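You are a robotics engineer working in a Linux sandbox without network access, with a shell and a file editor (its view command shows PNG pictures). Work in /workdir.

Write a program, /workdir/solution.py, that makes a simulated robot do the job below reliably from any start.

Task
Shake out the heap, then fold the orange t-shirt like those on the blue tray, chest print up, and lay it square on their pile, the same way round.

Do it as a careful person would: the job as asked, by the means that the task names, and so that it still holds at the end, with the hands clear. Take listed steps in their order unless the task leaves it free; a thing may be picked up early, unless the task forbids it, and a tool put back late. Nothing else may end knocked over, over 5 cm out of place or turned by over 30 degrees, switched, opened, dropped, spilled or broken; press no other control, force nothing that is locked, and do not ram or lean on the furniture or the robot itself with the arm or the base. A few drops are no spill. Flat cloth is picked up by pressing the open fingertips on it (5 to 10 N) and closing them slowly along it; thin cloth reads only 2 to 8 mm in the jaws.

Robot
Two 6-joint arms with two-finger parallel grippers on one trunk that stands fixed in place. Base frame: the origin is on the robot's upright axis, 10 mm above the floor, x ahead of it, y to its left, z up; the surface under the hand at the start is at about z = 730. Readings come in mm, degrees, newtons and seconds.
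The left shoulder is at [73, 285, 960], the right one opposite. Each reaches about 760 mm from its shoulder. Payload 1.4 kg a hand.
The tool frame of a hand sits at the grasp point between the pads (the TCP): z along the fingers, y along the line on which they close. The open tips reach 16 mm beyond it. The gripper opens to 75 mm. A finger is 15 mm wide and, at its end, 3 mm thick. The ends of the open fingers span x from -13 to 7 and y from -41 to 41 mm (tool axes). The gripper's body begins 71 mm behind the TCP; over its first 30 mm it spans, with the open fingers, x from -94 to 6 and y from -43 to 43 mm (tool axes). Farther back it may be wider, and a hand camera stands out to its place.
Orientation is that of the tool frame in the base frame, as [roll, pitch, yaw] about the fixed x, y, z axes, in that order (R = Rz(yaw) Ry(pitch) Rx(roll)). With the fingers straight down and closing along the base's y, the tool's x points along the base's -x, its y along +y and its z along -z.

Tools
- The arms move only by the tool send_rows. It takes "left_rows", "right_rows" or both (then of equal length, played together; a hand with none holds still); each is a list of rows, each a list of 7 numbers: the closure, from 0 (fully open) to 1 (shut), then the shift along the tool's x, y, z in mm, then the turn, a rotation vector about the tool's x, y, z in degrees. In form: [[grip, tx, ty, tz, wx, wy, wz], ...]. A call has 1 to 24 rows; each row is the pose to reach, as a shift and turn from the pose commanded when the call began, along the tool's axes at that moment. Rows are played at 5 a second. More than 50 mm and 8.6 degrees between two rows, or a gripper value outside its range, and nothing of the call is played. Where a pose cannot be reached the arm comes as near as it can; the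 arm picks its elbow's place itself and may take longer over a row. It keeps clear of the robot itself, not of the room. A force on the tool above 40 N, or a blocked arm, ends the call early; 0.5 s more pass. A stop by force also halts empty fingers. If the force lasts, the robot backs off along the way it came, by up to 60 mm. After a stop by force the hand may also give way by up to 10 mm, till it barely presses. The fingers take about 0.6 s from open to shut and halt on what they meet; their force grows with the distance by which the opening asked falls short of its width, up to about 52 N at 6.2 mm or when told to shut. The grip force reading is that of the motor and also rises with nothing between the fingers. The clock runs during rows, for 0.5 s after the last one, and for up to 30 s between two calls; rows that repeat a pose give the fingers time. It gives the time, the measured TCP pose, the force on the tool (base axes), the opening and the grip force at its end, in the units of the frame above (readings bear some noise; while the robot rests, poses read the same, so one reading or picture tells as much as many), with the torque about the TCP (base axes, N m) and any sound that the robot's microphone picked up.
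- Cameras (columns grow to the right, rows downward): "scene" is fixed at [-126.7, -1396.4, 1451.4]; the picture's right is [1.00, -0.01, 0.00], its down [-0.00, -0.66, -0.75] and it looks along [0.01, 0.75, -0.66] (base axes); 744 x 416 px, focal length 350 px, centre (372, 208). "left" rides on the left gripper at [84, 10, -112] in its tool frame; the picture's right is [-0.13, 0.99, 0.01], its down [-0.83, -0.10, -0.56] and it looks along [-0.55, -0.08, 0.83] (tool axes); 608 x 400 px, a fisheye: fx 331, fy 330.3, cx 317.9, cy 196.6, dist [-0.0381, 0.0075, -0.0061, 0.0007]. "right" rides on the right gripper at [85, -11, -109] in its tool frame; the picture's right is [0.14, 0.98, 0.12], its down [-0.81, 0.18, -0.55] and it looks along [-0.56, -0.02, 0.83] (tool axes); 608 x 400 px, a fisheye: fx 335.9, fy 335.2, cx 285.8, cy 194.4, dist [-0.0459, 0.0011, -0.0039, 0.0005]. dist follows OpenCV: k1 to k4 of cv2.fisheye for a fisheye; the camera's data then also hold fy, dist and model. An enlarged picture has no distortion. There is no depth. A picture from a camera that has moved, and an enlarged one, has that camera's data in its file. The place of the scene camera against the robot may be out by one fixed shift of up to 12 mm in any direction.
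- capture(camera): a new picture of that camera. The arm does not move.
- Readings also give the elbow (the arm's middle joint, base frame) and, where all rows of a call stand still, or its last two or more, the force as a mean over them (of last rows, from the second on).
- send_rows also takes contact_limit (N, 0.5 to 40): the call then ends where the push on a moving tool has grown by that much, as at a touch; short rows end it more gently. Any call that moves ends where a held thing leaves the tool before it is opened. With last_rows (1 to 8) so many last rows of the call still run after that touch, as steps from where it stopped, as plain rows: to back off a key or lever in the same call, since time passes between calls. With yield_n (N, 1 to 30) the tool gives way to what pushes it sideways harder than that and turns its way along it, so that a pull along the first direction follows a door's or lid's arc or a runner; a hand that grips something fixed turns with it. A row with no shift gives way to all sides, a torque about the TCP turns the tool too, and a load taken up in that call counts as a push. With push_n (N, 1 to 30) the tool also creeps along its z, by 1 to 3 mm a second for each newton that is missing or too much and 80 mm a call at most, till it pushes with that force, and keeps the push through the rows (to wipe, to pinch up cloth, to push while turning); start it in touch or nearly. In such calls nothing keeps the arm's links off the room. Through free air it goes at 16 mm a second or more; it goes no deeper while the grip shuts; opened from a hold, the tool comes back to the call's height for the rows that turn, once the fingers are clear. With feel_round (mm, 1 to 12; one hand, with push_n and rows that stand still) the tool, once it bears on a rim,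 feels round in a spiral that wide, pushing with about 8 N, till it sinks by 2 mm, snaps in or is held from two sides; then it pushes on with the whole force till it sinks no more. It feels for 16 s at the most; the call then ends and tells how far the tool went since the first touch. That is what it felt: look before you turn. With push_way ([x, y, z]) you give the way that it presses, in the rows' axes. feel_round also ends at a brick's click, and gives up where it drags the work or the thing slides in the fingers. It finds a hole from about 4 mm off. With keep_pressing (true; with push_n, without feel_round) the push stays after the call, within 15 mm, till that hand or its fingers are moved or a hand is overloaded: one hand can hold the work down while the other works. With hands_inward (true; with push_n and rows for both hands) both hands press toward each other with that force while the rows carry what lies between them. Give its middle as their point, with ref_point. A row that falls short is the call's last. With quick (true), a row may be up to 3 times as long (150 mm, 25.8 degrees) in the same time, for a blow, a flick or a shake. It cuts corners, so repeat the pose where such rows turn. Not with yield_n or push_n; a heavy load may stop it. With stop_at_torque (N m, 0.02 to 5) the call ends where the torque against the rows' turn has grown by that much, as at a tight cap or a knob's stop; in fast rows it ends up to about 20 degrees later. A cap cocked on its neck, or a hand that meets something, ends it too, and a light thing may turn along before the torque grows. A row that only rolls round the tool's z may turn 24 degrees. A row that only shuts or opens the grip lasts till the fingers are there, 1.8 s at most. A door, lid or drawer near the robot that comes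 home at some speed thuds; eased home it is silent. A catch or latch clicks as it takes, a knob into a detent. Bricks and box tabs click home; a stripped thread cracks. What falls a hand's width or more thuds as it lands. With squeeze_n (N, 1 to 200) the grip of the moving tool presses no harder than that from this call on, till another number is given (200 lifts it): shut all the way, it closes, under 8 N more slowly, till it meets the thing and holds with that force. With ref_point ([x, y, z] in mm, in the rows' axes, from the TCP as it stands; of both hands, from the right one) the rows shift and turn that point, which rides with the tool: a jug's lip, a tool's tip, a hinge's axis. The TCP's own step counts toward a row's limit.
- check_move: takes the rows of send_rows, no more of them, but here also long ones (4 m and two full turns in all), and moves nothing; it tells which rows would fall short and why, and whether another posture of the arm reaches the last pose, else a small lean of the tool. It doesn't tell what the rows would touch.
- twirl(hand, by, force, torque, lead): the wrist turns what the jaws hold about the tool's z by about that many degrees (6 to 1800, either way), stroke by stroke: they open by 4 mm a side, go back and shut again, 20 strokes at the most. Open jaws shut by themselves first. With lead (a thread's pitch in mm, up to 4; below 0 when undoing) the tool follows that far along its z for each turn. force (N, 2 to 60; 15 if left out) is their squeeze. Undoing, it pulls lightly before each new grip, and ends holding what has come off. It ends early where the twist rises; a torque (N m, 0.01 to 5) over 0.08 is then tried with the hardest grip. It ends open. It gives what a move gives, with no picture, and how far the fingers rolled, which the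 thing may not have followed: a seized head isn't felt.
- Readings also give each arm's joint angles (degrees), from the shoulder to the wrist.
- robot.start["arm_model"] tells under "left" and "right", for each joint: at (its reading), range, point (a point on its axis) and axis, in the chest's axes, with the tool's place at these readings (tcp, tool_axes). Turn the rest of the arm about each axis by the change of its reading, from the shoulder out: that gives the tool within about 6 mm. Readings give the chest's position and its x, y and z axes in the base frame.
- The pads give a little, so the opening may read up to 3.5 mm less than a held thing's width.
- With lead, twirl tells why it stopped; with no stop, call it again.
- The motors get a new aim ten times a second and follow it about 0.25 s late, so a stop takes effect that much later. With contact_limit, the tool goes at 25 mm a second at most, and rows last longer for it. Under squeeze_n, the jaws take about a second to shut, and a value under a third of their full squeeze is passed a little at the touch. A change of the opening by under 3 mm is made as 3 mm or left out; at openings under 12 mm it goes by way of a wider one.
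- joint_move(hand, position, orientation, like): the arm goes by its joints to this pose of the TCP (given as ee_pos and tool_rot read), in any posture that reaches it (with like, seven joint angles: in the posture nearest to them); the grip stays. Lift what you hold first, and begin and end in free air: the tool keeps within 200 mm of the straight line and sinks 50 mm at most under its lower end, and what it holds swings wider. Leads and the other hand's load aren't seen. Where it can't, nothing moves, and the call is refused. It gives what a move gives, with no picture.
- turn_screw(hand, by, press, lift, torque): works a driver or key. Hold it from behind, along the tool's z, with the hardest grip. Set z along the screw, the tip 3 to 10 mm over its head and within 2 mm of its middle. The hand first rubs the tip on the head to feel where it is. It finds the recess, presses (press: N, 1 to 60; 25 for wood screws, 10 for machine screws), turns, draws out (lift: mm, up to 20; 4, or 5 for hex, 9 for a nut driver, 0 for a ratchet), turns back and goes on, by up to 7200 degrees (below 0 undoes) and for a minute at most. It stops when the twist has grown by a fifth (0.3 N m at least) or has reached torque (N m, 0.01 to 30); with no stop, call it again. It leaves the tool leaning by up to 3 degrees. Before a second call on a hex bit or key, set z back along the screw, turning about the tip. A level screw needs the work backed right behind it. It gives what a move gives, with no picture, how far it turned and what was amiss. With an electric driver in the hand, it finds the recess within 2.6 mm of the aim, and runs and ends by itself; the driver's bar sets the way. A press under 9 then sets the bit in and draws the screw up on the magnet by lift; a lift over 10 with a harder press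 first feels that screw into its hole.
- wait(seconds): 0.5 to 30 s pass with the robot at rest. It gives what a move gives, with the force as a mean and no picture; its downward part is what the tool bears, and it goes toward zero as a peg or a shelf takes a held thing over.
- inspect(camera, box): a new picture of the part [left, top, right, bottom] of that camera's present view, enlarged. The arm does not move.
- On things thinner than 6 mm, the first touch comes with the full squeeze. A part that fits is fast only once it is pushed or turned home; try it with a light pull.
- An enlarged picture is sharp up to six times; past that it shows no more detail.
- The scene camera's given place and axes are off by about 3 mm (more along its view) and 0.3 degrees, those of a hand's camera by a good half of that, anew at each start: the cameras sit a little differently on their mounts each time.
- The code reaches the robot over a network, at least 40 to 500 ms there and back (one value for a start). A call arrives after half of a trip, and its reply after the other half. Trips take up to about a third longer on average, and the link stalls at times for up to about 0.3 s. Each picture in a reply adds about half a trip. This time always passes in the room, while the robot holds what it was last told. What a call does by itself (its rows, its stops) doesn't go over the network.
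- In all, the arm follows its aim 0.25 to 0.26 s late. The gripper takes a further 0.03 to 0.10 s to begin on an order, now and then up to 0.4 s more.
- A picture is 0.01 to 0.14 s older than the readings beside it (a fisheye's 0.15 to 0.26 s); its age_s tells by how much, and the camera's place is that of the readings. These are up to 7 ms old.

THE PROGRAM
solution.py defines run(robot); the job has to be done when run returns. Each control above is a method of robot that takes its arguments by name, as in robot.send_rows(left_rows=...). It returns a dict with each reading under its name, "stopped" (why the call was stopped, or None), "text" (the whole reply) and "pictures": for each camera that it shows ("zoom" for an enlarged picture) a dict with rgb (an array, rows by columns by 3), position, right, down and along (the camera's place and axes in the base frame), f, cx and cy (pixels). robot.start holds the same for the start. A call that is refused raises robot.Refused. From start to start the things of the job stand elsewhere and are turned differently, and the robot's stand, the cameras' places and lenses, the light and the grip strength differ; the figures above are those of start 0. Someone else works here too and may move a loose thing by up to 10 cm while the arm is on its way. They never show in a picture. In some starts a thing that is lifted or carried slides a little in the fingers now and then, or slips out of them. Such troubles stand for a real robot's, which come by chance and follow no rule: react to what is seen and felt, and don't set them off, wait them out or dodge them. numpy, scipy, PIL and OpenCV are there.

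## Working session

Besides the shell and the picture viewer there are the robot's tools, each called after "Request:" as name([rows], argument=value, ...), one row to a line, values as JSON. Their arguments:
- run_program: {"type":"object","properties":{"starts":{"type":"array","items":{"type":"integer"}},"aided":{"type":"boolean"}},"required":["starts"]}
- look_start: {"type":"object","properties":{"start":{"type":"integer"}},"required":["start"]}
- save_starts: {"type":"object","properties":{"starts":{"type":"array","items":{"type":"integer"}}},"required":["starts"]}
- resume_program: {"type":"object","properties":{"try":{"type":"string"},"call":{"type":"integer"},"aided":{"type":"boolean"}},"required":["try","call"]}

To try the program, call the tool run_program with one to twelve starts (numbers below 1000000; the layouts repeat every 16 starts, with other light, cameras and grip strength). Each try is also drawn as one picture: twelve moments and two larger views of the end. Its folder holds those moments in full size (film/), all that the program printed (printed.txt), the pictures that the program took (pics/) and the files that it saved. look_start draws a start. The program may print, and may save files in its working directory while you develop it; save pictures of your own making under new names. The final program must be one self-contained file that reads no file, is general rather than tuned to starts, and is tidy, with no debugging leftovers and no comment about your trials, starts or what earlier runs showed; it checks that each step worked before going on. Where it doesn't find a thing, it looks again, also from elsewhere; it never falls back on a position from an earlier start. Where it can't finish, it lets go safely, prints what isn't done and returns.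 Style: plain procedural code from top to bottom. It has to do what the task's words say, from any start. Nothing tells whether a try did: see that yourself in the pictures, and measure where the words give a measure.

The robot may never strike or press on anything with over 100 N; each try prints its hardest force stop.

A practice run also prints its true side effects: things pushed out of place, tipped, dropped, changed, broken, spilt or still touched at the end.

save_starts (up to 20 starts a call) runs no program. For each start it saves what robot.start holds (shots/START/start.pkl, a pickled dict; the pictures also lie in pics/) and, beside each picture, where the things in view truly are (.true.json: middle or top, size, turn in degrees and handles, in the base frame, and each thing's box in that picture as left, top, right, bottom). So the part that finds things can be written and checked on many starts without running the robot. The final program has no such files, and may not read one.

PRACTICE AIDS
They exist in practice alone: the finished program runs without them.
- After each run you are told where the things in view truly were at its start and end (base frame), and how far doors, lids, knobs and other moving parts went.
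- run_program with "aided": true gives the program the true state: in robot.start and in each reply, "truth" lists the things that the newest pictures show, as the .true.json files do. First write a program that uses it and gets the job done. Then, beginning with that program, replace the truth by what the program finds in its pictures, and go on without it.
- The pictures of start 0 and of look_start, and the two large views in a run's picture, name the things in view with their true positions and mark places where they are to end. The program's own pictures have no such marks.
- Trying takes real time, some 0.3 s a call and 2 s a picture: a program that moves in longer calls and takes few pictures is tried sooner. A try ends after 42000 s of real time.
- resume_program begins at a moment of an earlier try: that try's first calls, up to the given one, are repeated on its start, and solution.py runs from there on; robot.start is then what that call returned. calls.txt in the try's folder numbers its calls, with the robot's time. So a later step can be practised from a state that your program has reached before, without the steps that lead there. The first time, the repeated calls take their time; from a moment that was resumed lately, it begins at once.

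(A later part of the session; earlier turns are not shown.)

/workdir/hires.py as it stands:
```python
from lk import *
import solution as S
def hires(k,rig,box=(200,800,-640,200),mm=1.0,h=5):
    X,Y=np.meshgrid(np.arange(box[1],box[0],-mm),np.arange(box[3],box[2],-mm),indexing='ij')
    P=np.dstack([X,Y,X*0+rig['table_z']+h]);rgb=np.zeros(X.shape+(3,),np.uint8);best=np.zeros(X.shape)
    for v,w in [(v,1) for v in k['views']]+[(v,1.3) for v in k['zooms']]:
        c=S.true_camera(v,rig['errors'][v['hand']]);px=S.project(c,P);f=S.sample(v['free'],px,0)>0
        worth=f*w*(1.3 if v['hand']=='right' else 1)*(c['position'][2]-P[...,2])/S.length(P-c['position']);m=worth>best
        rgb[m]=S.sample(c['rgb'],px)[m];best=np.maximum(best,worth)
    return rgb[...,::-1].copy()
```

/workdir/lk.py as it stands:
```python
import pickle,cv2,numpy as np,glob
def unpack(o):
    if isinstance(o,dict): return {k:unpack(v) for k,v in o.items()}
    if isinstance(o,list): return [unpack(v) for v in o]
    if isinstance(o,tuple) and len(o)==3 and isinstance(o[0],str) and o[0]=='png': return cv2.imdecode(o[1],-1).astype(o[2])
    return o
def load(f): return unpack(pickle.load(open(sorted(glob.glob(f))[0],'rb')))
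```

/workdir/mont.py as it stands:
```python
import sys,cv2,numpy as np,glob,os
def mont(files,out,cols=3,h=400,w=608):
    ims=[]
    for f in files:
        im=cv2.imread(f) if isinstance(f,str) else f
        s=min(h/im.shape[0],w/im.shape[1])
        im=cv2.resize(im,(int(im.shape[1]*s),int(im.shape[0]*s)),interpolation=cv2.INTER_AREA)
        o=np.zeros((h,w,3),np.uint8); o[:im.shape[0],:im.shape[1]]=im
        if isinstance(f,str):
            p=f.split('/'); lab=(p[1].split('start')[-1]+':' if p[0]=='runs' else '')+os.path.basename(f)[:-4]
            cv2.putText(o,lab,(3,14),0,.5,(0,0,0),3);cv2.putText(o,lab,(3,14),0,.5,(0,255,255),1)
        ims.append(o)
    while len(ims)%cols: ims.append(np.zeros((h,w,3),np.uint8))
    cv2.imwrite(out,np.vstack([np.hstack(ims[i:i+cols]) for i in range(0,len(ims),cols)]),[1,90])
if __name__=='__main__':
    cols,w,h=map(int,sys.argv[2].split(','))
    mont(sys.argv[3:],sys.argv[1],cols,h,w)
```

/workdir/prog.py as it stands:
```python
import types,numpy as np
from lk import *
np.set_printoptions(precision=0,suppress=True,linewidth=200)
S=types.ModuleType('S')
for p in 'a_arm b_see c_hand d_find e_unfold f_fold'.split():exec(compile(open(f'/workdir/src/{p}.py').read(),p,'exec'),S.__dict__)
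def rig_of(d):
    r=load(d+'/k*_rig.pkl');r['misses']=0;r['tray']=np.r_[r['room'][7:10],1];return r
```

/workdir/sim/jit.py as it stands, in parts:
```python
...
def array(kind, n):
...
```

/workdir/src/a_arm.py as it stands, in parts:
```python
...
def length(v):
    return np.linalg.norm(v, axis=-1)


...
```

Request:
run_program(starts=[1,2,3,4,5,6], aided=true)

```text
start 1: the program ran to its end; ended at 421 s after 461 calls; force stops 0; side effects: shirt on the floor; picture: runs/012_start1/film.png
truly, at the start (base frame, mm): orange t-shirt middle [434.0, -290.0, 774.0], its own corners (two of the hem, then the upper outer ends) [[516.0, -186.0, 735.0], [496.0, -222.0, 735.0], [382.0, -182.0, 739.0], [437.0, -193.0, 735.0]], the middle of its top edge [401.0, -361.0, 760.0], 15% lying open
truly, at the end (base frame, mm): orange t-shirt middle [212.0, -281.0, 20.0], its own corners (two of the hem, then the upper outer ends) [[29.0, -448.0, -5.0], [196.0, -157.0, 67.0], [338.0, -103.0, -5.0], [208.0, -516.0, -5.0]], the middle of its top edge [253.0, -269.0, -5.0], 28% lying open; folded orange t-shirt middle [512.0, 351.0, 766.0]; folded orange t-shirt middle [509.0, 343.0, 747.0]

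start 2: the program ran to its end; ended at 609 s after 495 calls; force stops 0; side effects: none; picture: runs/012_start2/film.png
truly, at the start (base frame, mm): orange t-shirt middle [443.0, -206.0, 769.0], its own corners (two of the hem, then the upper outer ends) [[455.0, -157.0, 747.0], [428.0, -265.0, 750.0], [264.0, -199.0, 738.0], [533.0, -177.0, 738.0]], the middle of its top edge [370.0, -287.0, 739.0], 17% lying open; folded orange t-shirt middle [454.0, 377.0, 769.0]; folded orange t-shirt middle [447.0, 372.0, 750.0]; shirt tray middle [453.0, 373.0, 743.0], turned -101.0 degrees
truly, at the end (base frame, mm): orange t-shirt middle [619.0, -197.0, 745.0], its own corners (two of the hem, then the upper outer ends) [[639.0, 153.0, 753.0], [705.0, -142.0, 758.0], [292.0, -349.0, 743.0], [602.0, -289.0, 742.0]], the middle of its top edge [650.0, -476.0, 739.0], 50% lying open; folded orange t-shirt middle [454.0, 377.0, 769.0]; folded orange t-shirt middle [447.0, 372.0, 750.0]; shirt tray middle [453.0, 373.0, 743.0], turned -101.0 degrees

start 3: the program ran to its end; ended at 634 s after 504 calls; force stops 0; side effects: none; picture: runs/012_start3/film.png
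truly, at the start (base frame, mm): orange t-shirt middle [482.0, -255.0, 774.0], its own corners (two of the hem, then the upper outer ends) [[535.0, -164.0, 733.0], [521.0, -200.0, 733.0], [372.0, -214.0, 733.0], [468.0, -172.0, 732.0]], the middle of its top edge [465.0, -318.0, 756.0], 13% lying open; folded orange t-shirt middle [478.0, 383.0, 763.0]; folded orange t-shirt middle [474.0, 376.0, 744.0]; shirt tray middle [479.0, 379.0, 737.0], turned -79.0 degrees
truly, at the end (base frame, mm): orange t-shirt middle [488.0, -178.0, 734.0], its own corners (two of the hem, then the upper outer ends) [[734.0, -478.0, 740.0], [332.0, -433.0, 775.0], [255.0, -62.0, 608.0], [596.0, 0.0, 732.0]], the middle of its top edge [479.0, -131.0, 733.0], 57% lying open; folded orange t-shirt middle [478.0, 383.0, 763.0]; folded orange t-shirt middle [474.0, 376.0, 744.0]

start 4: the program ran to its end; ended at 617 s after 494 calls; force stops 0; side effects: none; picture: runs/012_start4/film.png
truly, at the start (base frame, mm): orange t-shirt middle [501.0, -322.0, 776.0], its own corners (two of the hem, then the upper outer ends) [[457.0, -378.0, 735.0], [474.0, -330.0, 735.0], [590.0, -371.0, 740.0], [442.0, -411.0, 735.0]], the middle of its top edge [418.0, -236.0, 737.0], 13% lying open
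truly, at the end (base frame, mm): orange t-shirt middle [552.0, -236.0, 738.0], its own corners (two of the hem, then the upper outer ends) [[345.0, 117.0, 735.0], [670.0, 124.0, 740.0], [573.0, -421.0, 744.0], [252.0, -426.0, 734.0]], the middle of its top edge [602.0, -536.0, 735.0], 79% lying open; folded orange t-shirt middle [519.0, 356.0, 766.0]

start 5: the program ran to its end; ended at 652 s after 491 calls; force stops 0; side effects: none; picture: runs/012_start5/film.png
truly, at the start (base frame, mm): orange t-shirt middle [385.0, -303.0, 770.0], its own corners (two of the hem, then the upper outer ends) [[320.0, -363.0, 732.0], [351.0, -338.0, 732.0], [438.0, -392.0, 732.0], [382.0, -371.0, 732.0]], the middle of its top edge [446.0, -245.0, 773.0], 12% lying open; folded orange t-shirt middle [512.0, 331.0, 763.0]; folded orange t-shirt middle [508.0, 324.0, 744.0]; shirt tray middle [513.0, 327.0, 737.0], turned -80.0 degrees
truly, at the end (base frame, mm): orange t-shirt middle [556.0, -345.0, 741.0], its own corners (two of the hem, then the upper outer ends) [[418.0, -556.0, 732.0], [239.0, -193.0, 732.0], [666.0, 18.0, 732.0], [633.0, -593.0, 751.0]], the middle of its top edge [493.0, -296.0, 737.0], 56% lying open; folded orange t-shirt middle [512.0, 331.0, 763.0]; folded orange t-shirt middle [508.0, 324.0, 744.0]

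start 6: the program ran to its end; ended at 806 s after 467 calls; force stops 0; side effects: none; picture: runs/012_start6/film.png
truly, at the start (base frame, mm): orange t-shirt middle [499.0, -289.0, 779.0], its own corners (two of the hem, then the upper outer ends) [[580.0, -201.0, 743.0], [562.0, -234.0, 743.0], [434.0, -186.0, 771.0], [498.0, -181.0, 742.0]], the middle of its top edge [444.0, -344.0, 789.0], 15% lying open
truly, at the end (base frame, mm): orange t-shirt middle [570.0, -197.0, 745.0], its own corners (two of the hem, then the upper outer ends) [[359.0, 160.0, 743.0], [677.0, 163.0, 750.0], [582.0, -375.0, 752.0], [268.0, -385.0, 741.0]], the middle of its top edge [613.0, -497.0, 743.0], 80% lying open; folded orange t-shirt middle [505.0, 413.0, 773.0]; folded orange t-shirt middle [498.0, 408.0, 754.0]
```

```bash
cd /workdir; for n in 1 2 3 4 5 6; do echo == $n; grep -h "^FIT\|^FAR\|^TROUBLE\|^NOPLAN\|^LOOK\|^NEAT\|^PLAN\|TEXT" runs/012_start$n/log.txt | grep -v "PLAN lift_and\|PLAN shake_with_both" | sed -E 's/ +/ /g; s/\. / /g; s/^(PLAN \w+ [0-9]+ [-0-9.]+).*/\1/' | cut -c1-150 | awk '/^LOOK/{printf "\n%s:",$2;next}{printf " %s",$0}END{print ""}'; done
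```

```text
== 1

1:
2: PLAN shake_with_one_hand 37 8.0
3:
4: FIT 0.58 105 [151.2 127.5 177 644.7] [ 840.5 -509.7 128 1 ] [ 0 0 52 37 12 3 99 92 88.] 0 False
5: FIT 0.32 234 [182.9 91.4 66.7 576.6] [ 444.7 -379.5 50.7 1 ] [61 44 99 94 89 0 40 1 0.] 0 False
6: FIT 0.35 326 [282.4 135.2 53.5 605 ] [653.5 47.4 -85.7 -1 ] [69 39 94 36 92 0 37 27 60.] 0 False
7: FIT 0.52 79 [184.3 147.1 181.4 645.8] [ 787.6 -560.3 123.3 1 ] [29 60 60 60 54 96 91 97 70.] 0 False
8: TROUBLE the loose shirt is not in sight
9: TROUBLE the loose shirt is not in sight
10: TROUBLE the loose shirt is not in sight
11: TROUBLE the loose shirt is not in sight
12: TROUBLE the loose shirt is not in sight
13: TROUBLE the loose shirt is not in sight
14: TROUBLE the loose shirt is not in sight
15: TROUBLE the loose shirt is not in sight
16: TROUBLE the loose shirt is not in sight
17: TROUBLE the loose shirt is not in sight
18:
== 2

1:
2: PLAN shake_with_one_hand 37 8.0
3:  TEXT stopped in row 8 (left hand): the held thing left the tool; the commanded pose is now the measured one TROUBLE a move ended early (stopped in row 8 (left hand): the held thing left the tool; the commanded pose is now the measured one) PLAN let_go_safely 18 6.0
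4: PLAN shake_with_one_hand 37 8.0
5: PLAN shake_with_one_hand 37 8.0
6:
7: FIT 0.55 21 [181.8 92.9 162.5 646.8] [595 121.6 273.9 -1 ] [ 3 2 83 21 1 0 99 97 60.] 0 False
8: FIT 0.11 216 [234.6 213.7 181.8 644.8] [ 879.1 -167.4 188.3 -1 ] [ 0 0 0 3 0 0 99 92 60.] 518 False
9: FIT 0.58 56 [197.1 98.9 181.1 644.1] [867.4 76 242.5 -1 ] [ 0 0 4 93 43 0 0 0 92.] 0 False
10: FIT 0.49 27 [175.8 100.7 169.4 644.3] [653.7 127.7 266.2 -1 ] [35 2 82 16 0 0 96 92 20.] 0 False
11: FIT 0.57 79 [180.6 92.1 181.1 592.2] [275.8 -11.9 -32.3 -1 ] [59 27 75 60 38 0 89 52 7.] 953 True
12: FIT 0.41 39 [181.7 92.7 144.1 645 ] [530 144.3 -71.1 -1 ] [65 59 99 17 35 0 29 62 50.] 0 False
13: FIT 0.48 9 [173.9 92.7 182.2 646.7] [381.7 126.9 270.2 -1 ] [62 0 81 60 60 60 60 60 66.] 965 True
14: FIT 0.9 12 [182.1 92.2 169.9 647.1] [605.3 154.5 263.4 -1 ] [77 98 99 89 87 46 96 88 47.] 0 False
15: PLAN shake_with_one_hand 37 6.0
16:
17: FIT 0.67 11 [180 98.4 183 648.4] [ 524.6 -527.2 61.2 1 ] [ 95 97 100 99 99 0 1 69 17.] 0 False
18:
== 3

1:
2: PLAN shake_with_one_hand 37 6.0
3: PLAN shake_with_one_hand 37 6.0
4:
5: FIT 0.77 72 [228.8 130.2 182.8 647.4] [777.1 122.5 245.6 -1 ] [ 0 0 65 59 70 17 78 89 81.] 0 False
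6: FIT 0.79 3 [182.2 93.2 182.7 646.1] [578.8 142.1 265.1 -1 ] [69 67 88 86 52 0 44 78 96.] 1003 True
7: FAR [ 724.5 166 -105.7 -1 ] [97 0 67 78 35 18 48 99 99.] [ 65.3 192.9] 6.561079765416878 0 FIT 0.78 1 [181.6 92.6 182 647.1] [ 724.5 166 -105.7 -1 ] [97 0 67 78 35 18 48 99 99.] 0 False
8: FIT 0.92 7 [181.3 91.1 178 644.3] [568 150.4 266.2 -1 ] [88 49 99 87 64 72 90 68 94.] 413 True
9: FAR [613.9 165.7 266.4 -1 ] [69 99 96 96 93 74 96 80 82.] [145.9 160.5] 5.2785019812489224 0 PLAN fold_near_side 18 9.0
11: NEAT [616.2 159.4 268.7 1 ] 674 252 1.029 [-119 -124 -129 -136 -137 -138 -137 -132 -126 -117 -120 -123 -124 -127 -128 129 126 129 130 133 132 135 130  PLAN pull_nearer 15 10.0
12: NEAT [369.3 109.8 277.4 1 ] 670 260 1.015 [-117 -125 -132 -137 -140 -140 -138 -130 -132 -126 -127 -130 -127 -126 -122 131 134 132 131 132 130 131 131  PLAN fold_in_half 26 -1.0  TEXT left hand out of reach, approached as far as the arm can: row 6 (row 6: the arm would meet the other arm; short by 29.0 mm and 1.0 degrees) TROUBLE a move ended early (it fell short) PLAN let_go_safely 18 6.0
14: PLAN shake_with_one_hand 37 6.0
15:
16: FIT 0.76 319 [ 30.6 78.7 15.5 640.5] [ 634 -501.3 85.4 -1 ] [ 0 96 0 0 0 0 0 0 1.] 0 False
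17: FIT 0.79 64 [201.6 117.8 179.1 648.4] [855.6 188.5 238.2 -1 ] [ 0 0 47 64 0 0 90 91 85.] 0 False
18: FIT 0.48 31 [172 112.2 181.5 646.1] [592.9 180.1 -97.1 -1 ] [ 0 0 5 65 38 2 98 81 97.] 0 False
19: FIT 0.36 233 [152.3 191.2 149.5 612.2] [ 461.6 -184.1 7.6 -1 ] [ 0 0 0 62 26 0 0 12 60.] 0 False
20:
== 4

1:
2: PLAN shake_with_one_hand 37 7.0
3: PLAN shake_with_one_hand 37 8.0
4:
5: FIT 0.94 67 [160 96.6 181.9 646.2] [ 784.9 -563.9 116.2 1 ] [40 60 60 51 0 0 88 92 89.] 364 False
6: FIT 0.15 101 [239.2 149.7 180.3 646.9] [ 969.7 -343.7 139.7 1 ] [ 0 0 0 9 43 97 91 99 22.] 0 False
7: FIT 0.6 6 [182.4 91 179.6 644.5] [ 666.9 -539.2 76.2 1 ] [ 0 29 91 96 61 0 0 22 29.] 0 False
8: FIT 0.91 2 [181.4 91.4 182.5 646.2] [ 541.6 -578.7 95.6 1 ] [ 65 78 98 72 60 72 100 99 59.] 0 False
9: FIT 0.93 1 [182 92.5 182.2 647.5] [ 528.8 -565.6 92.8 1 ] [54 49 94 69 60 95 98 99 71.] 609 True
10: FAR [ 565.8 -548.1 94.6 1 ] [ 80 81 97 77 72 79 100 99 29.] [191.9 215.3] 2.2435188487652056 0 FIT 0.84 2 [182.5 92 180.9 647.9] [ 565.8 -548.1 94.6 1 ] [ 80 81 97 77 72 79 100 99 29.] 0 False
11: FIT 0.86 1 [181.8 91.6 182.2 647.5] [ 541.1 -566.4 94.1 1 ] [70 57 96 69 60 97 99 99 50.] 656 True
12: FAR [ 575.5 -549.1 94.6 1 ] [81 85 98 80 73 78 99 98 30.] [184.1 211 ] 1.2710652135838814 0 FIT 0.89 6 [181.4 92 176.8 646 ] [ 575.5 -549.1 94.6 1 ] [81 85 98 80 73 78 99 98 30.] 0 False
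13: PLAN shake_with_one_hand 38 8.0
14:
15: FIT 0.96 59 [183.1 91.5 176.6 640.6] [ 340.5 -453.2 43.8 1 ] [98 98 99 76 94 76 92 95 2.] 833 True
16: FIT 0.99 2 [182.6 92.1 180.5 646.2] [ 554.6 -556.2 95.1 1 ] [ 90 94 100 81 66 99 93 97 91.] 0 False
17: FIT 0.99 4 [181.5 92.1 178.6 647.8] [ 544.3 -562.7 94.5 1 ] [66 62 98 77 61 76 89 96 62.] 620 True
18:
== 5

1:
2: PLAN shake_with_one_hand 37 7.0
3: PLAN shake_with_one_hand 37 8.0
4:
5: FIT 0.82 94 [181.4 91.8 176.1 618.3] [ 315.8 -464.7 38.5 1 ] [68 69 98 58 69 73 98 95 0.] 997 True
6: FIT 0.71 7 [182.5 91.8 175.5 648.5] [ 428.2 -620.3 78.4 1 ] [54 31 97 55 43 0 99 99 91.] 0 False
7: FIT 0.85 2 [182.3 92.6 181.5 646.7] [ 458.3 -647 88.8 1 ] [ 60 60 99 80 66 74 100 100 21.] 996 True
8: FAR [ 525.4 -641.5 93.4 1 ] [79 76 99 90 83 70 92 98 19.] [185.6 223.1] 4.969058318155049 0 FIT 0.83 4 [181.1 92.7 179.3 646 ] [ 525.4 -641.5 93.4 1 ] [79 76 99 90 83 70 92 98 19.] 0 False
9: FIT 0.92 4 [182.1 92.4 178.2 647.2] [ 485.8 -642.5 92.4 1 ] [67 60 99 86 65 56 89 98 32.] 773 True
10: FAR [ 520.3 -628.1 92.1 1 ] [96 95 99 92 82 63 96 98 24.] [189.4 218.2] 5.680167245929368 0 FIT 0.84 3 [183 91.9 180 646.4] [ 520.3 -628.1 92.1 1 ] [96 95 99 92 82 63 96 98 24.] 0 False
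11: FIT 0.92 2 [181.4 91.6 181 647.1] [ 500.1 -647.2 93.8 1 ] [62 60 98 91 75 43 81 99 29.] 788 True
12: FAR [ 527.3 -627.6 93.1 1 ] [ 83 94 100 94 73 52 90 98 43.] [188.3 202.2] 4.96153461806108 0 FIT 0.92 7 [182.7 91.9 175.9 646.8] [ 527.3 -627.6 93.1 1 ] [ 83 94 100 94 73 52 90 98 43.] 0 False
13: PLAN shake_with_one_hand 38 8.0
14:
15: FIT 0.31 527 [181.8 96.5 60.2 285.7] [ 341.5 -316.5 -11.7 1 ] [93 71 97 99 25 61 1 8 60.] 850 False
16: FIT 0.25 38 [181.2 91.8 158.5 626.4] [ 343.6 -416.6 41.8 1 ] [31 84 98 43 73 0 23 13 0.] 0 False
17: FIT 0.41 160 [178.9 95.5 27.9 645.8] [ 396.8 -435.6 58.9 -1 ] [60 80 99 11 0 0 0 0 0.] 0 False
18:
== 6

1:
2: PLAN shake_with_one_hand 37 6.0
3:
4: FIT 0.69 33 [178.2 93.8 154.1 643.5] [ 382.4 -317.5 41 1 ] [88 63 97 96 88 45 81 26 0.] 0 False
5: FIT 0.45 503 [145.1 71.2 31.7 392.1] [ 504.8 -146.9 -62.2 -1 ] [ 66 70 100 37 91 22 31 60 60.] 311 False
6: FIT 0.47 138 [182 91.5 153.4 590.8] [ 435.6 -346.3 44.6 1 ] [66 82 99 85 91 48 23 54 0.] 0 False
7: FIT 0.56 226 [238.8 214 143 629.5] [ 887.7 -182.7 184.2 1 ] [ 0 0 0 0 27 0 100 93 60.] 0 False
8: FIT 0.39 288 [181.1 91.3 50.9 465.3] [766.2 -80.2 217.8 -1 ] [71 95 95 77 0 0 0 48 60.] 0 False
9: FIT 0.75 97 [247.6 142.1 182.7 646.4] [799.7 138.2 240.1 -1 ] [ 5 0 98 95 94 78 99 98 60.] 0 False
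10: FIT 0.95 2 [183 92.5 182.7 647.6] [463.9 123.9 -85.9 -1 ] [77 85 97 66 60 48 99 99 79.] 0 False
11: FIT 0.84 2 [182.5 92.7 182.4 647 ] [546.8 178.3 265.5 -1 ] [ 76 73 98 75 60 56 100 99 60.] 642 True
12: FAR [582.2 159.6 268.5 -1 ] [ 72 84 98 88 81 97 100 99 33.] [176.5 199.6] 4.978374858743365 0 PLAN shake_with_one_hand 37 6.0
13:
14: FIT 0.92 83 [167.3 99.9 148.2 650.3] [ 322.9 -402.2 43.6 1 ] [83 80 67 60 86 60 96 80 10.] 1015 True
15: FIT 0.87 3 [181 91.5 179.8 647.5] [ 544.8 -542.3 88.9 1 ] [76 77 99 71 53 9 99 99 90.] 0 False
16: FIT 0.97 2 [181.1 91 182.2 647.1] [ 520.6 -528.1 88.5 1 ] [73 62 96 68 60 80 98 99 67.] 844 True
17:
```

```bash
cd /workdir && export OMP_NUM_THREADS=1; python3 vw.py 012 1,2 6 3.0 1:2 1:3 1:4 1:5 1:6 1:7 2:2 2:3 2:4 2:5 2:6 2:7 2:8 2:9 2:10 2:11 2:12 2:13 2:14 2:15 2:16 2:17 2:18; awk '/LOOK 7/,/LOOK 8/' runs/012_start1/log.txt | cut -c1-250
```

```text
LOOK 7
TRAY [508.8 344.5  15.2   1. ] calls 205
FIT 0.52 79 [184.3 147.1 181.4 645.8] [ 787.6 -560.3  123.3    1. ] [29. 60. 60. 60. 54. 96. 91. 97. 70.] 0 False
PLAN lift_and_stretch 17 7.0 4 0 [ 660.3   46.1  734.2  283.5 -102.7  734.2] [-65.2  44.7   0.2  -6.5  -1.2  -0. ] [ 351.2   15.4 1314.2  348.8 -484.7 1314.2] [-105.9   13.8   70.7   72.4    5.3  -60.5]
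[225.7 +6.6 w4/2090] send_rows n14 Q  l: [634.2  66.3 937.4] F[ 7.7 -1.5  1.4] g49.8/0.0 r: [307.9 -85.9 921.5] F[ 0.2  0.8 -0.2] g49.8/0.1
[233.3 +7.6 w175/2265] send_rows n11 Q  l: [657.3  51.4 767.4] F[ 0.2 -0.4  7.6] g4.4/10.1 r: [ 289.4 -101.5  751.8] F[ 1.5 -1.5  7.6] g3.1/22.4
[235.5 +2.2 w52/2317] send_rows n8 Q  l: [ 325.9   -6.  1326.3] F[ 1.1 -6.4  1.3] g4.2/9.2 r: [ 336.7 -461.  1329.5] F[ 1.   6.4 -3.5] g3.1/22.9
PLAN shake_with_both_hands 30 7.0 4 0 [ 351.   -15.3 1314.2  348.9 -454.  1314.2] [-106.6   14.1   71.8   72.5    5.2  -60.5] [ 645.   -16.7  760.2  692.9 -455.7  760.2] [-94.8  14.2  32.2  89.5  -4.  -25.7]
[241.1 +5.6 w71/2389] send_rows n24 Q  l: [589.6 -32.8 791.9] F[-7.6  5.  -0.3] g4.2/8.3 r: [ 626.3 -445.4  780.6] F[-7.5  2.4  0.3] g2.9/22.2
[243.7 +2.6 w44/2433] send_rows n9 Q  l: [610.5  -7.7 965.2] F[ 3.7 -3.   0.8] g36.1/0.0 r: [ 658.8 -449.3  955. ] F[-5.7  0.6 -1.6] g35.9/0.1
STATE spread None None
[245.7 +2.0 w30/2463] send_rows n7 Q  l: [ 506.   304.2 1177.7] F[ 5.3 -1.1  3.8] g0.0/39.1 r: [ 504.5 -308.7 1172.4] F[2.3 1.2 1.5] g0.0/40.8
[250.4 +4.7 w59/2532] send_rows n17 Q  l: [ 483.   156.1 1205.7] F[-5.5 -1.7 -5.8] g0.0/39.7 r: [ 473.9 -155.9 1200.8] F[-1.1  0.7 -1. ] g0.0/41.1
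[252.6 +2.2 w32/2577] send_rows n5 Q  l: [ 510.8  344.6 1145.1] F[-4.2 -1.1 -5.3] g0.0/39.1 r: [ 509.5 -343.6 1152.7] F[ 4.2 -1.6  4.1] g0.0/41.1
[254.4 +1.8 w21/2609] send_rows n3 Q  l: [ 369.1  335.9 1182.4] F[-0.1 -0.4  2.3] g0.0/39.0 r: [ 370.8 -335.7 1179.2] F[-0.3  0.1 -0.7] g0.0/41.2
LOOK 8
```

View /workdir/v/m.jpg

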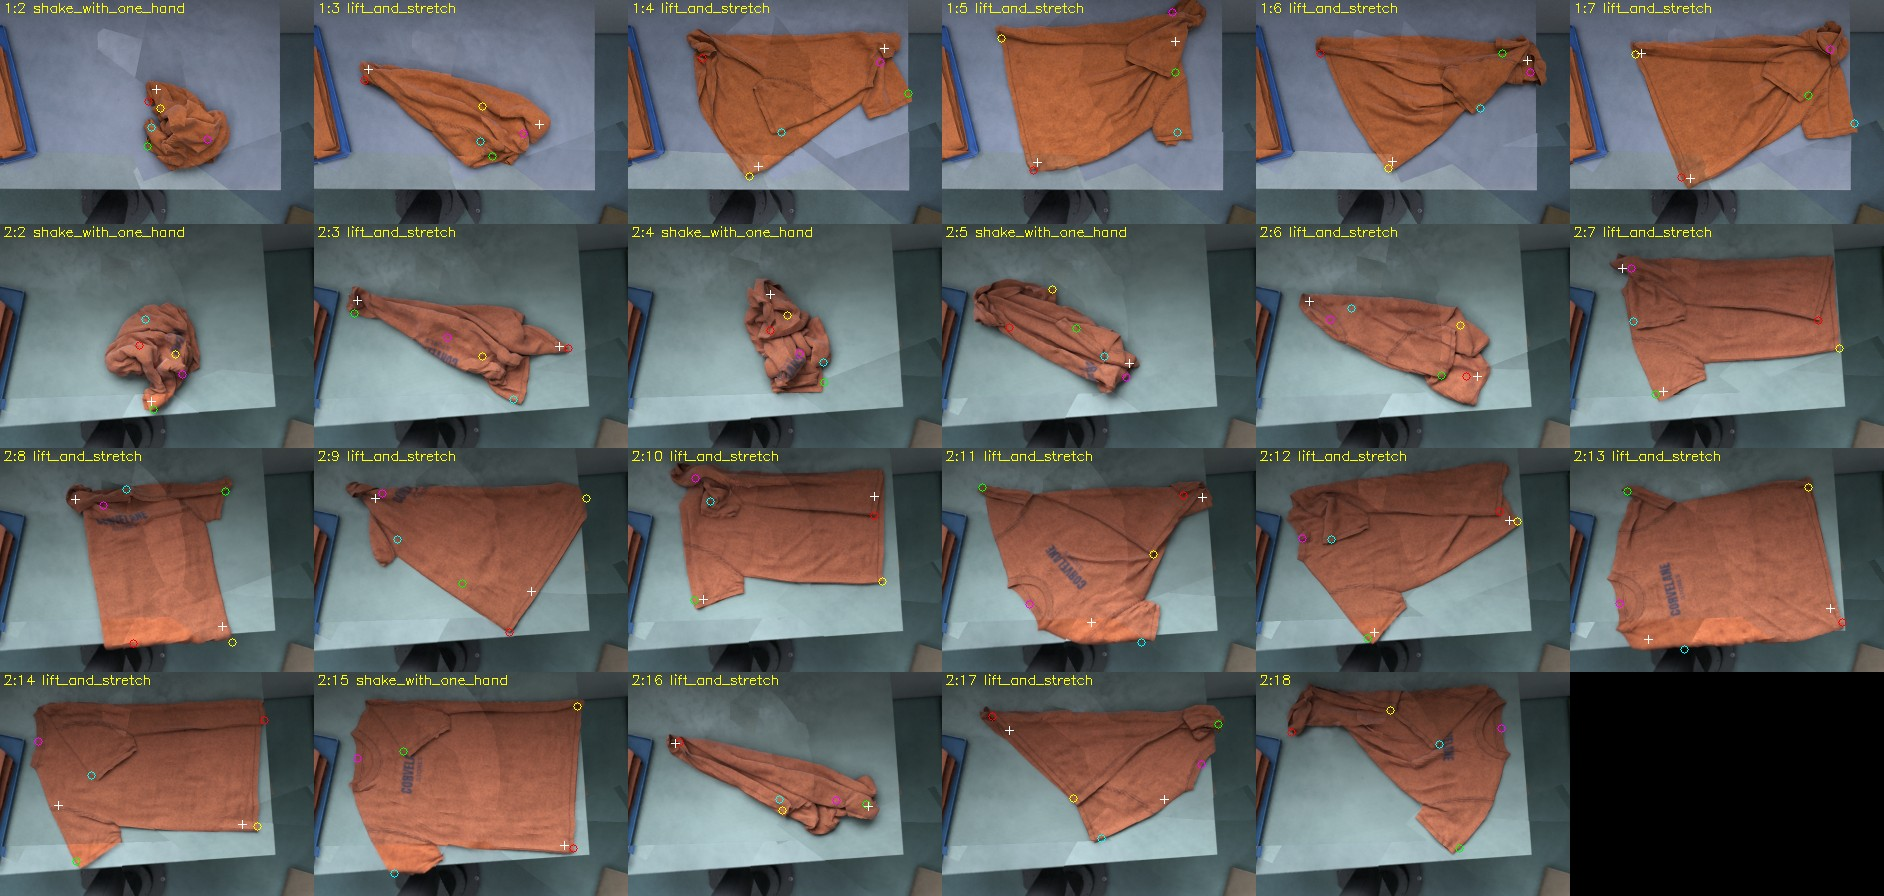

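```bash
cd /workdir && export OMP_NUM_THREADS=1; python3 vw.py 012 3,4 6 3.0 3:3 3:4 3:5 3:6 3:7 3:8 3:9 3:11 3:12 3:15 3:16 3:17 3:18 3:19 3:20 4:3 4:4 4:5 4:6 4:7 4:8 4:9 4:10 4:11 4:12 4:14 4:15 4:16 4:17 4:18; cp v/m.jpg v/a.jpg;  python3 vw.py 012 5,6 6 3.0 5:3 5:4 5:5 5:6 5:7 5:8 5:9 5:10 5:12 5:14 5:15 5:16 5:17 5:18 6:3 6:4 6:5 6:6 6:7 6:8 6:9 6:10 6:11 6:12 6:13 6:14 6:15 6:16 6:17
```

```text
(no output)
```

View /workdir/v/a.jpg

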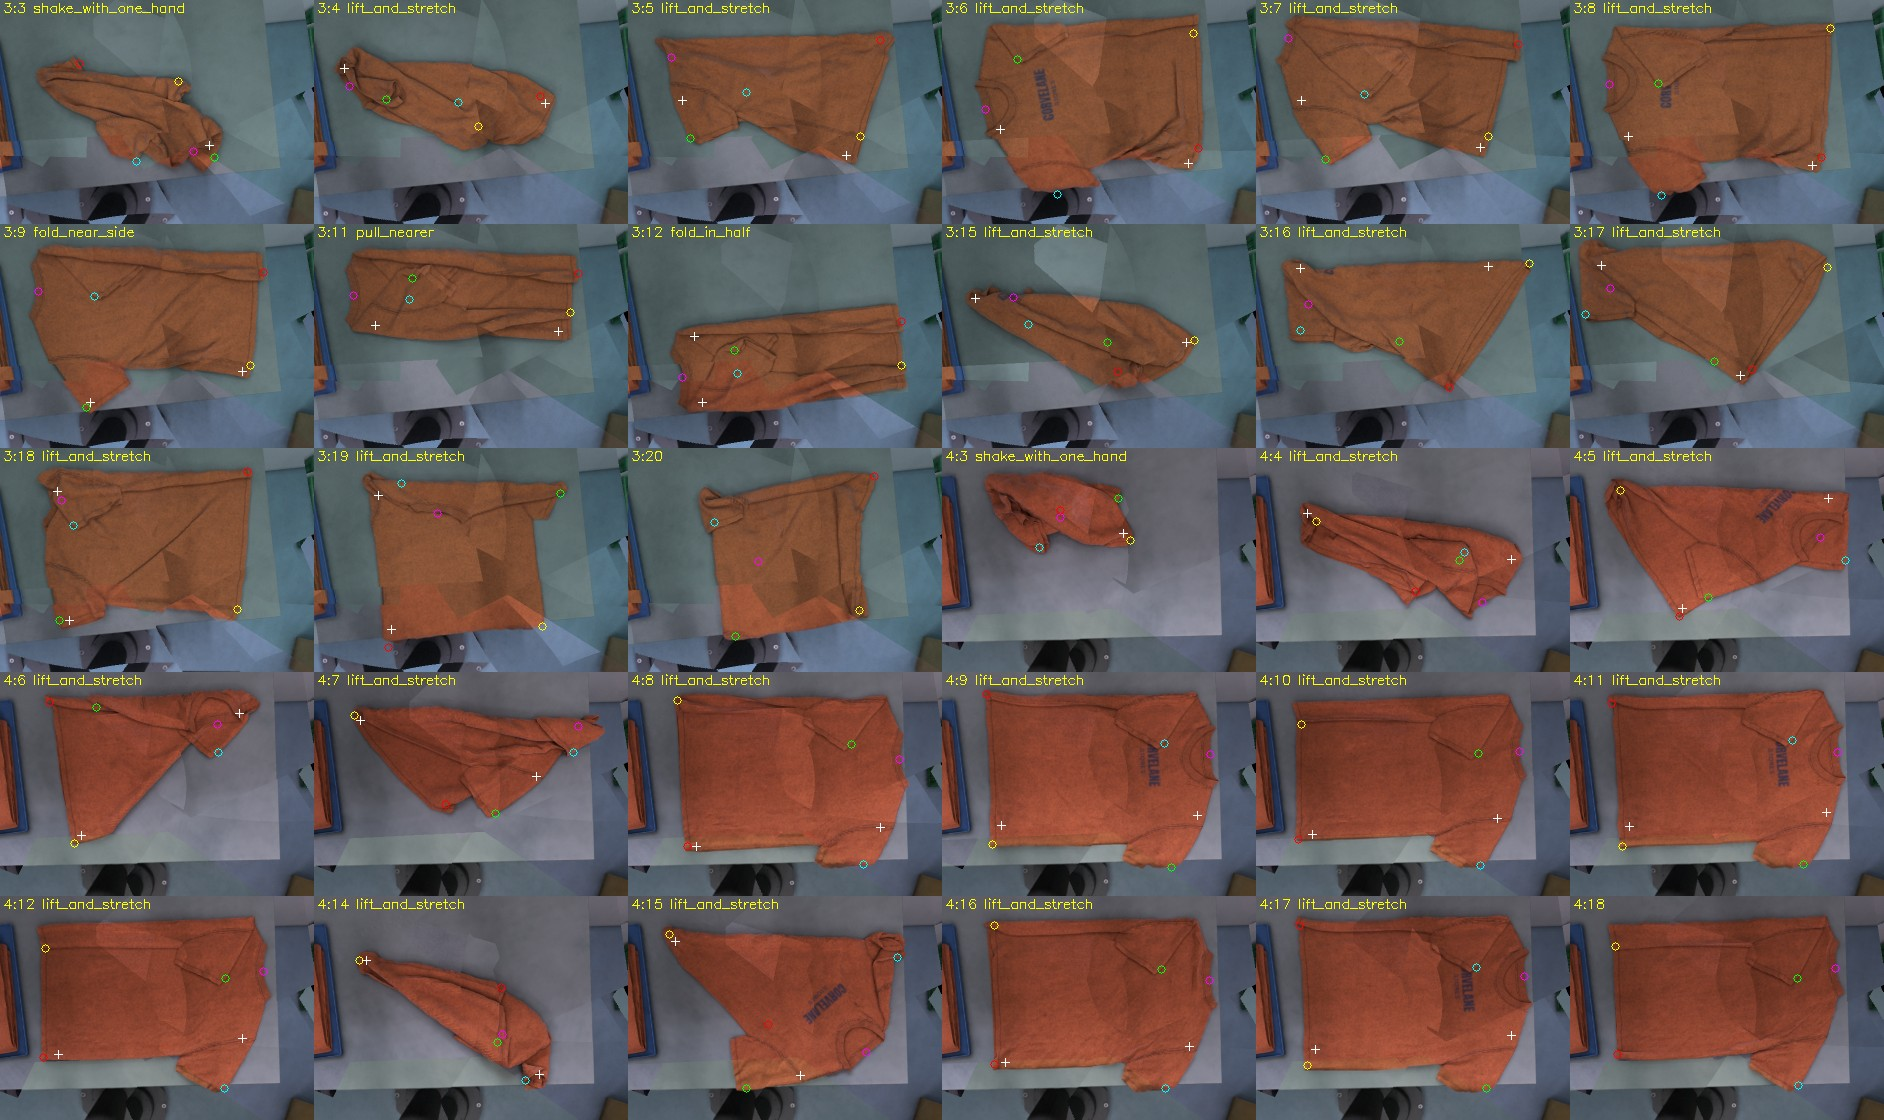

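View /workdir/v/m.jpg

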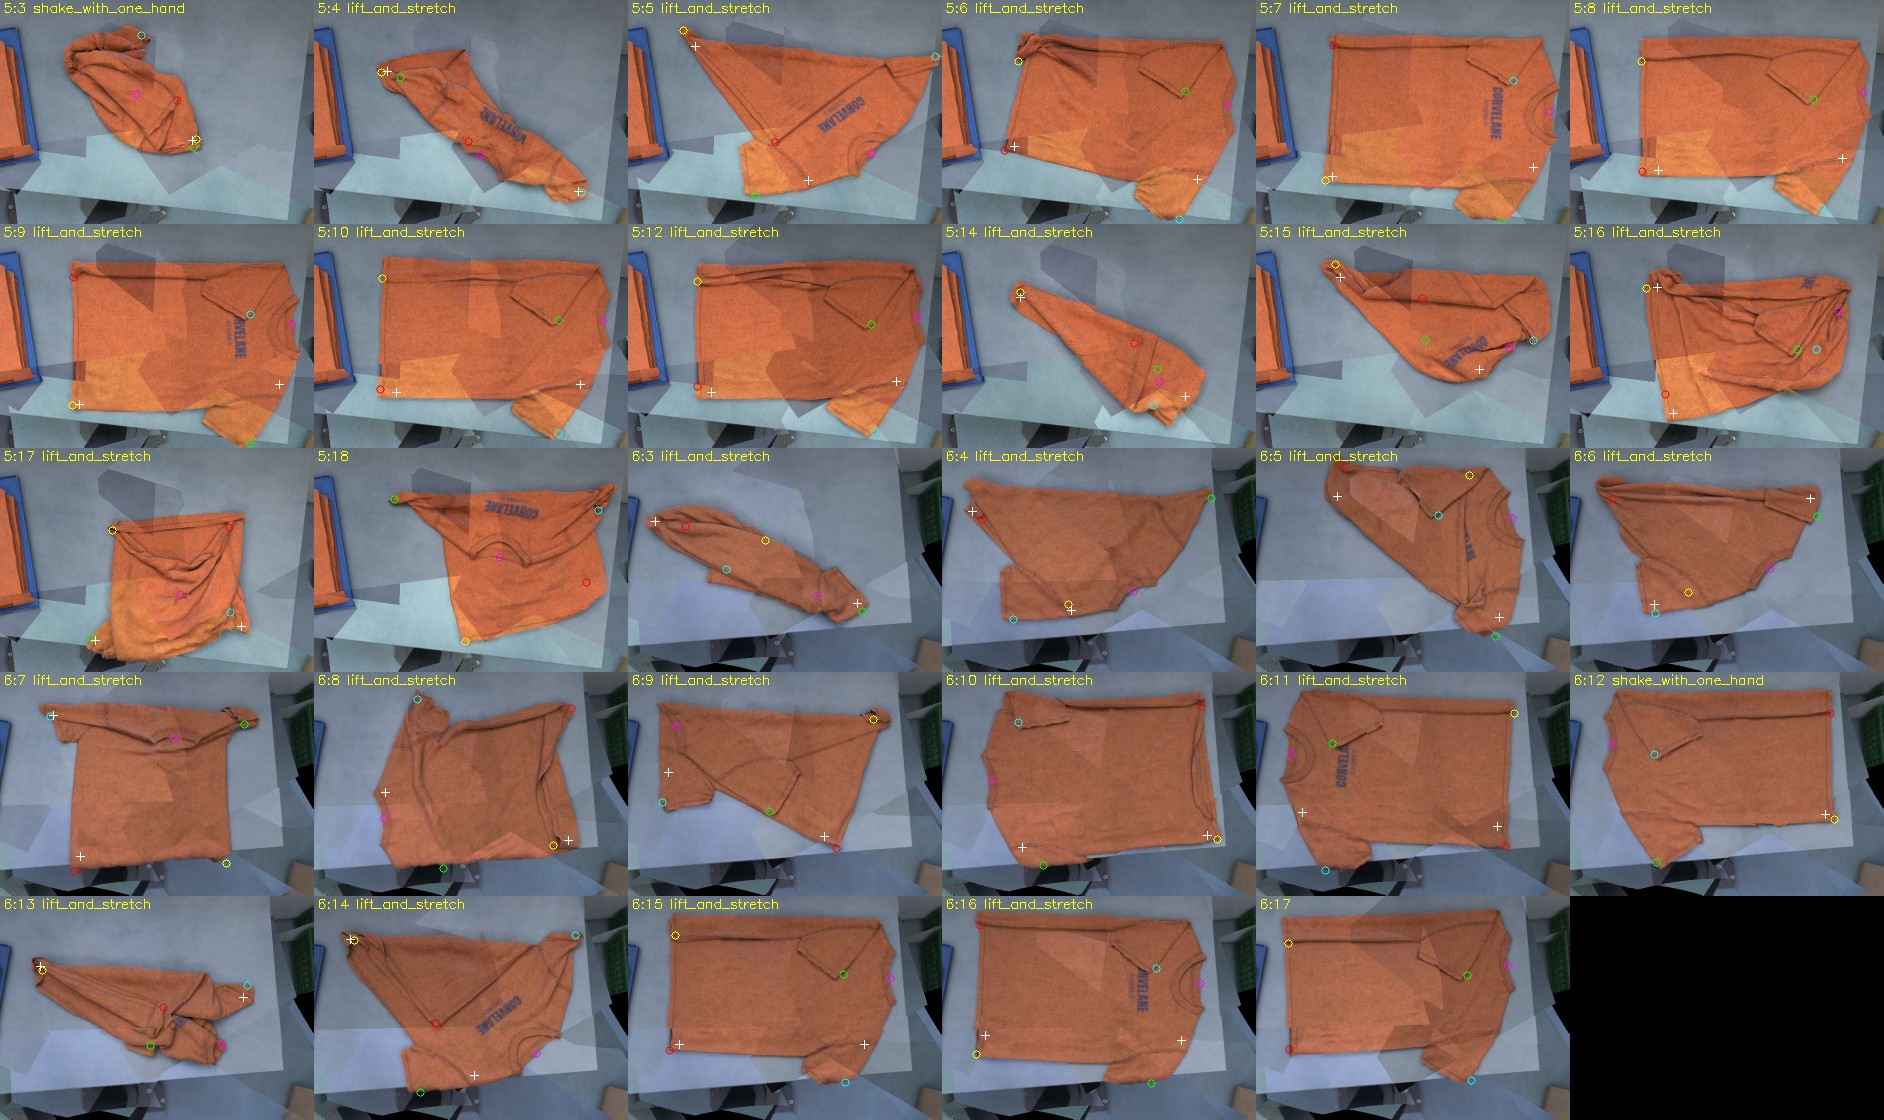

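```bash
cd /workdir && export OMP_NUM_THREADS=1; grep -h "^PILE" runs/012_start*/log.txt | sed 's/np.float64//g' | cut -c1-80; cat > tq.py <<'EOF'
from prog import *
for n,ks in {1:[7],2:[8,13,15],3:[8,19],4:[8,9,11,16,17],5:[7,9],6:[7,10,11,16]}.items():
    for k in ks:
        t=load(f'runs/012_start{n}/k{k:02d}_look.pkl')['truth']['orange t-shirt'];c=np.array(t['own_corners']+[t['neck']]);L=lambda a,b:round(S.length(c[a]-c[b]))
        print(n,k,'hem',L(0,1),'neck-hem',L(4,0),L(4,1),'neck-tip',L(4,2),L(4,3),'hem-tip',L(1,2),L(0,3))
print(t)
EOF
python3 tq.py; BOX="(180,800,-680,200)" python3 vw.py 012 2,4,5,6 2 1.0 2:15 4:16 5:8 6:11
```

```text
PILE [666.8 389.3 195.2   1. ] ((341.718183554373), (270.5242619913789))
PILE [618.6 340.3 169.2   1. ] ((340.1054586542705), (265.90979300230686))
PILE [641.4 413.1 191.8   1. ] ((345.60012239879194), (266.69477334577937))
PILE [678.2 377.9 188.6   1. ] ((341.96337808608916), (265.88503991427683))
PILE [676.2 354.9 190.2   1. ] ((342.29195891865885), (266.65160697929053))
PILE [662.  384.1 170.5   1. ] ((337.3337734680417), (265.2854873058577))
1 7 hem 396 neck-hem 591 586 neck-tip 158 236 hem-tip 534 543
2 8 hem 302 neck-hem 449 570 neck-tip 367 87 hem-tip 461 479
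2 13 hem 420 neck-hem 673 666 neck-tip 336 305 hem-tip 545 519
2 15 hem 426 neck-hem 702 679 neck-tip 141 363 hem-tip 539 543
3 8 hem 387 neck-hem 673 684 neck-tip 147 368 hem-tip 542 496
3 19 hem 466 neck-hem 440 475 neck-tip 374 139 hem-tip 417 502
4 8 hem 437 neck-hem 688 689 neck-tip 152 338 hem-tip 536 533
4 9 hem 450 neck-hem 697 706 neck-tip 359 143 hem-tip 543 555
4 11 hem 432 neck-hem 695 705 neck-tip 355 141 hem-tip 545 554
4 16 hem 415 neck-hem 692 667 neck-tip 149 352 hem-tip 518 518
4 17 hem 419 neck-hem 692 702 neck-tip 355 146 hem-tip 542 546
5 7 hem 405 neck-hem 680 704 neck-tip 365 146 hem-tip 544 550
5 9 hem 385 neck-hem 671 705 neck-tip 378 130 hem-tip 548 542
6 7 hem 461 neck-hem 502 415 neck-tip 215 379 hem-tip 434 471
6 10 hem 403 neck-hem 669 701 neck-tip 311 192 hem-tip 539 552
6 11 hem 399 neck-hem 699 681 neck-tip 128 363 hem-tip 554 544
6 16 hem 388 neck-hem 683 705 neck-tip 339 137 hem-tip 537 546
{'name': 'orange t-shirt', 'centre': [542.0, -210.0, 744.0], 'corners': [[734.0, -492.0, 747.0], [769.0, 140.0, 754.0], [345.0, 158.0, 749.0], [270.0, -421.0, 740.0]], 'top_z': 765.0, 'own_corners': [[733.0, 146.0, 751.0], [345.0, 158.0, 749.0], [259.0, -368.0, 680.0], [602.0, -384.0, 749.0]], 'lies_open': 0.85, 'neck': [558.0, -514.0, 743.0]}
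```

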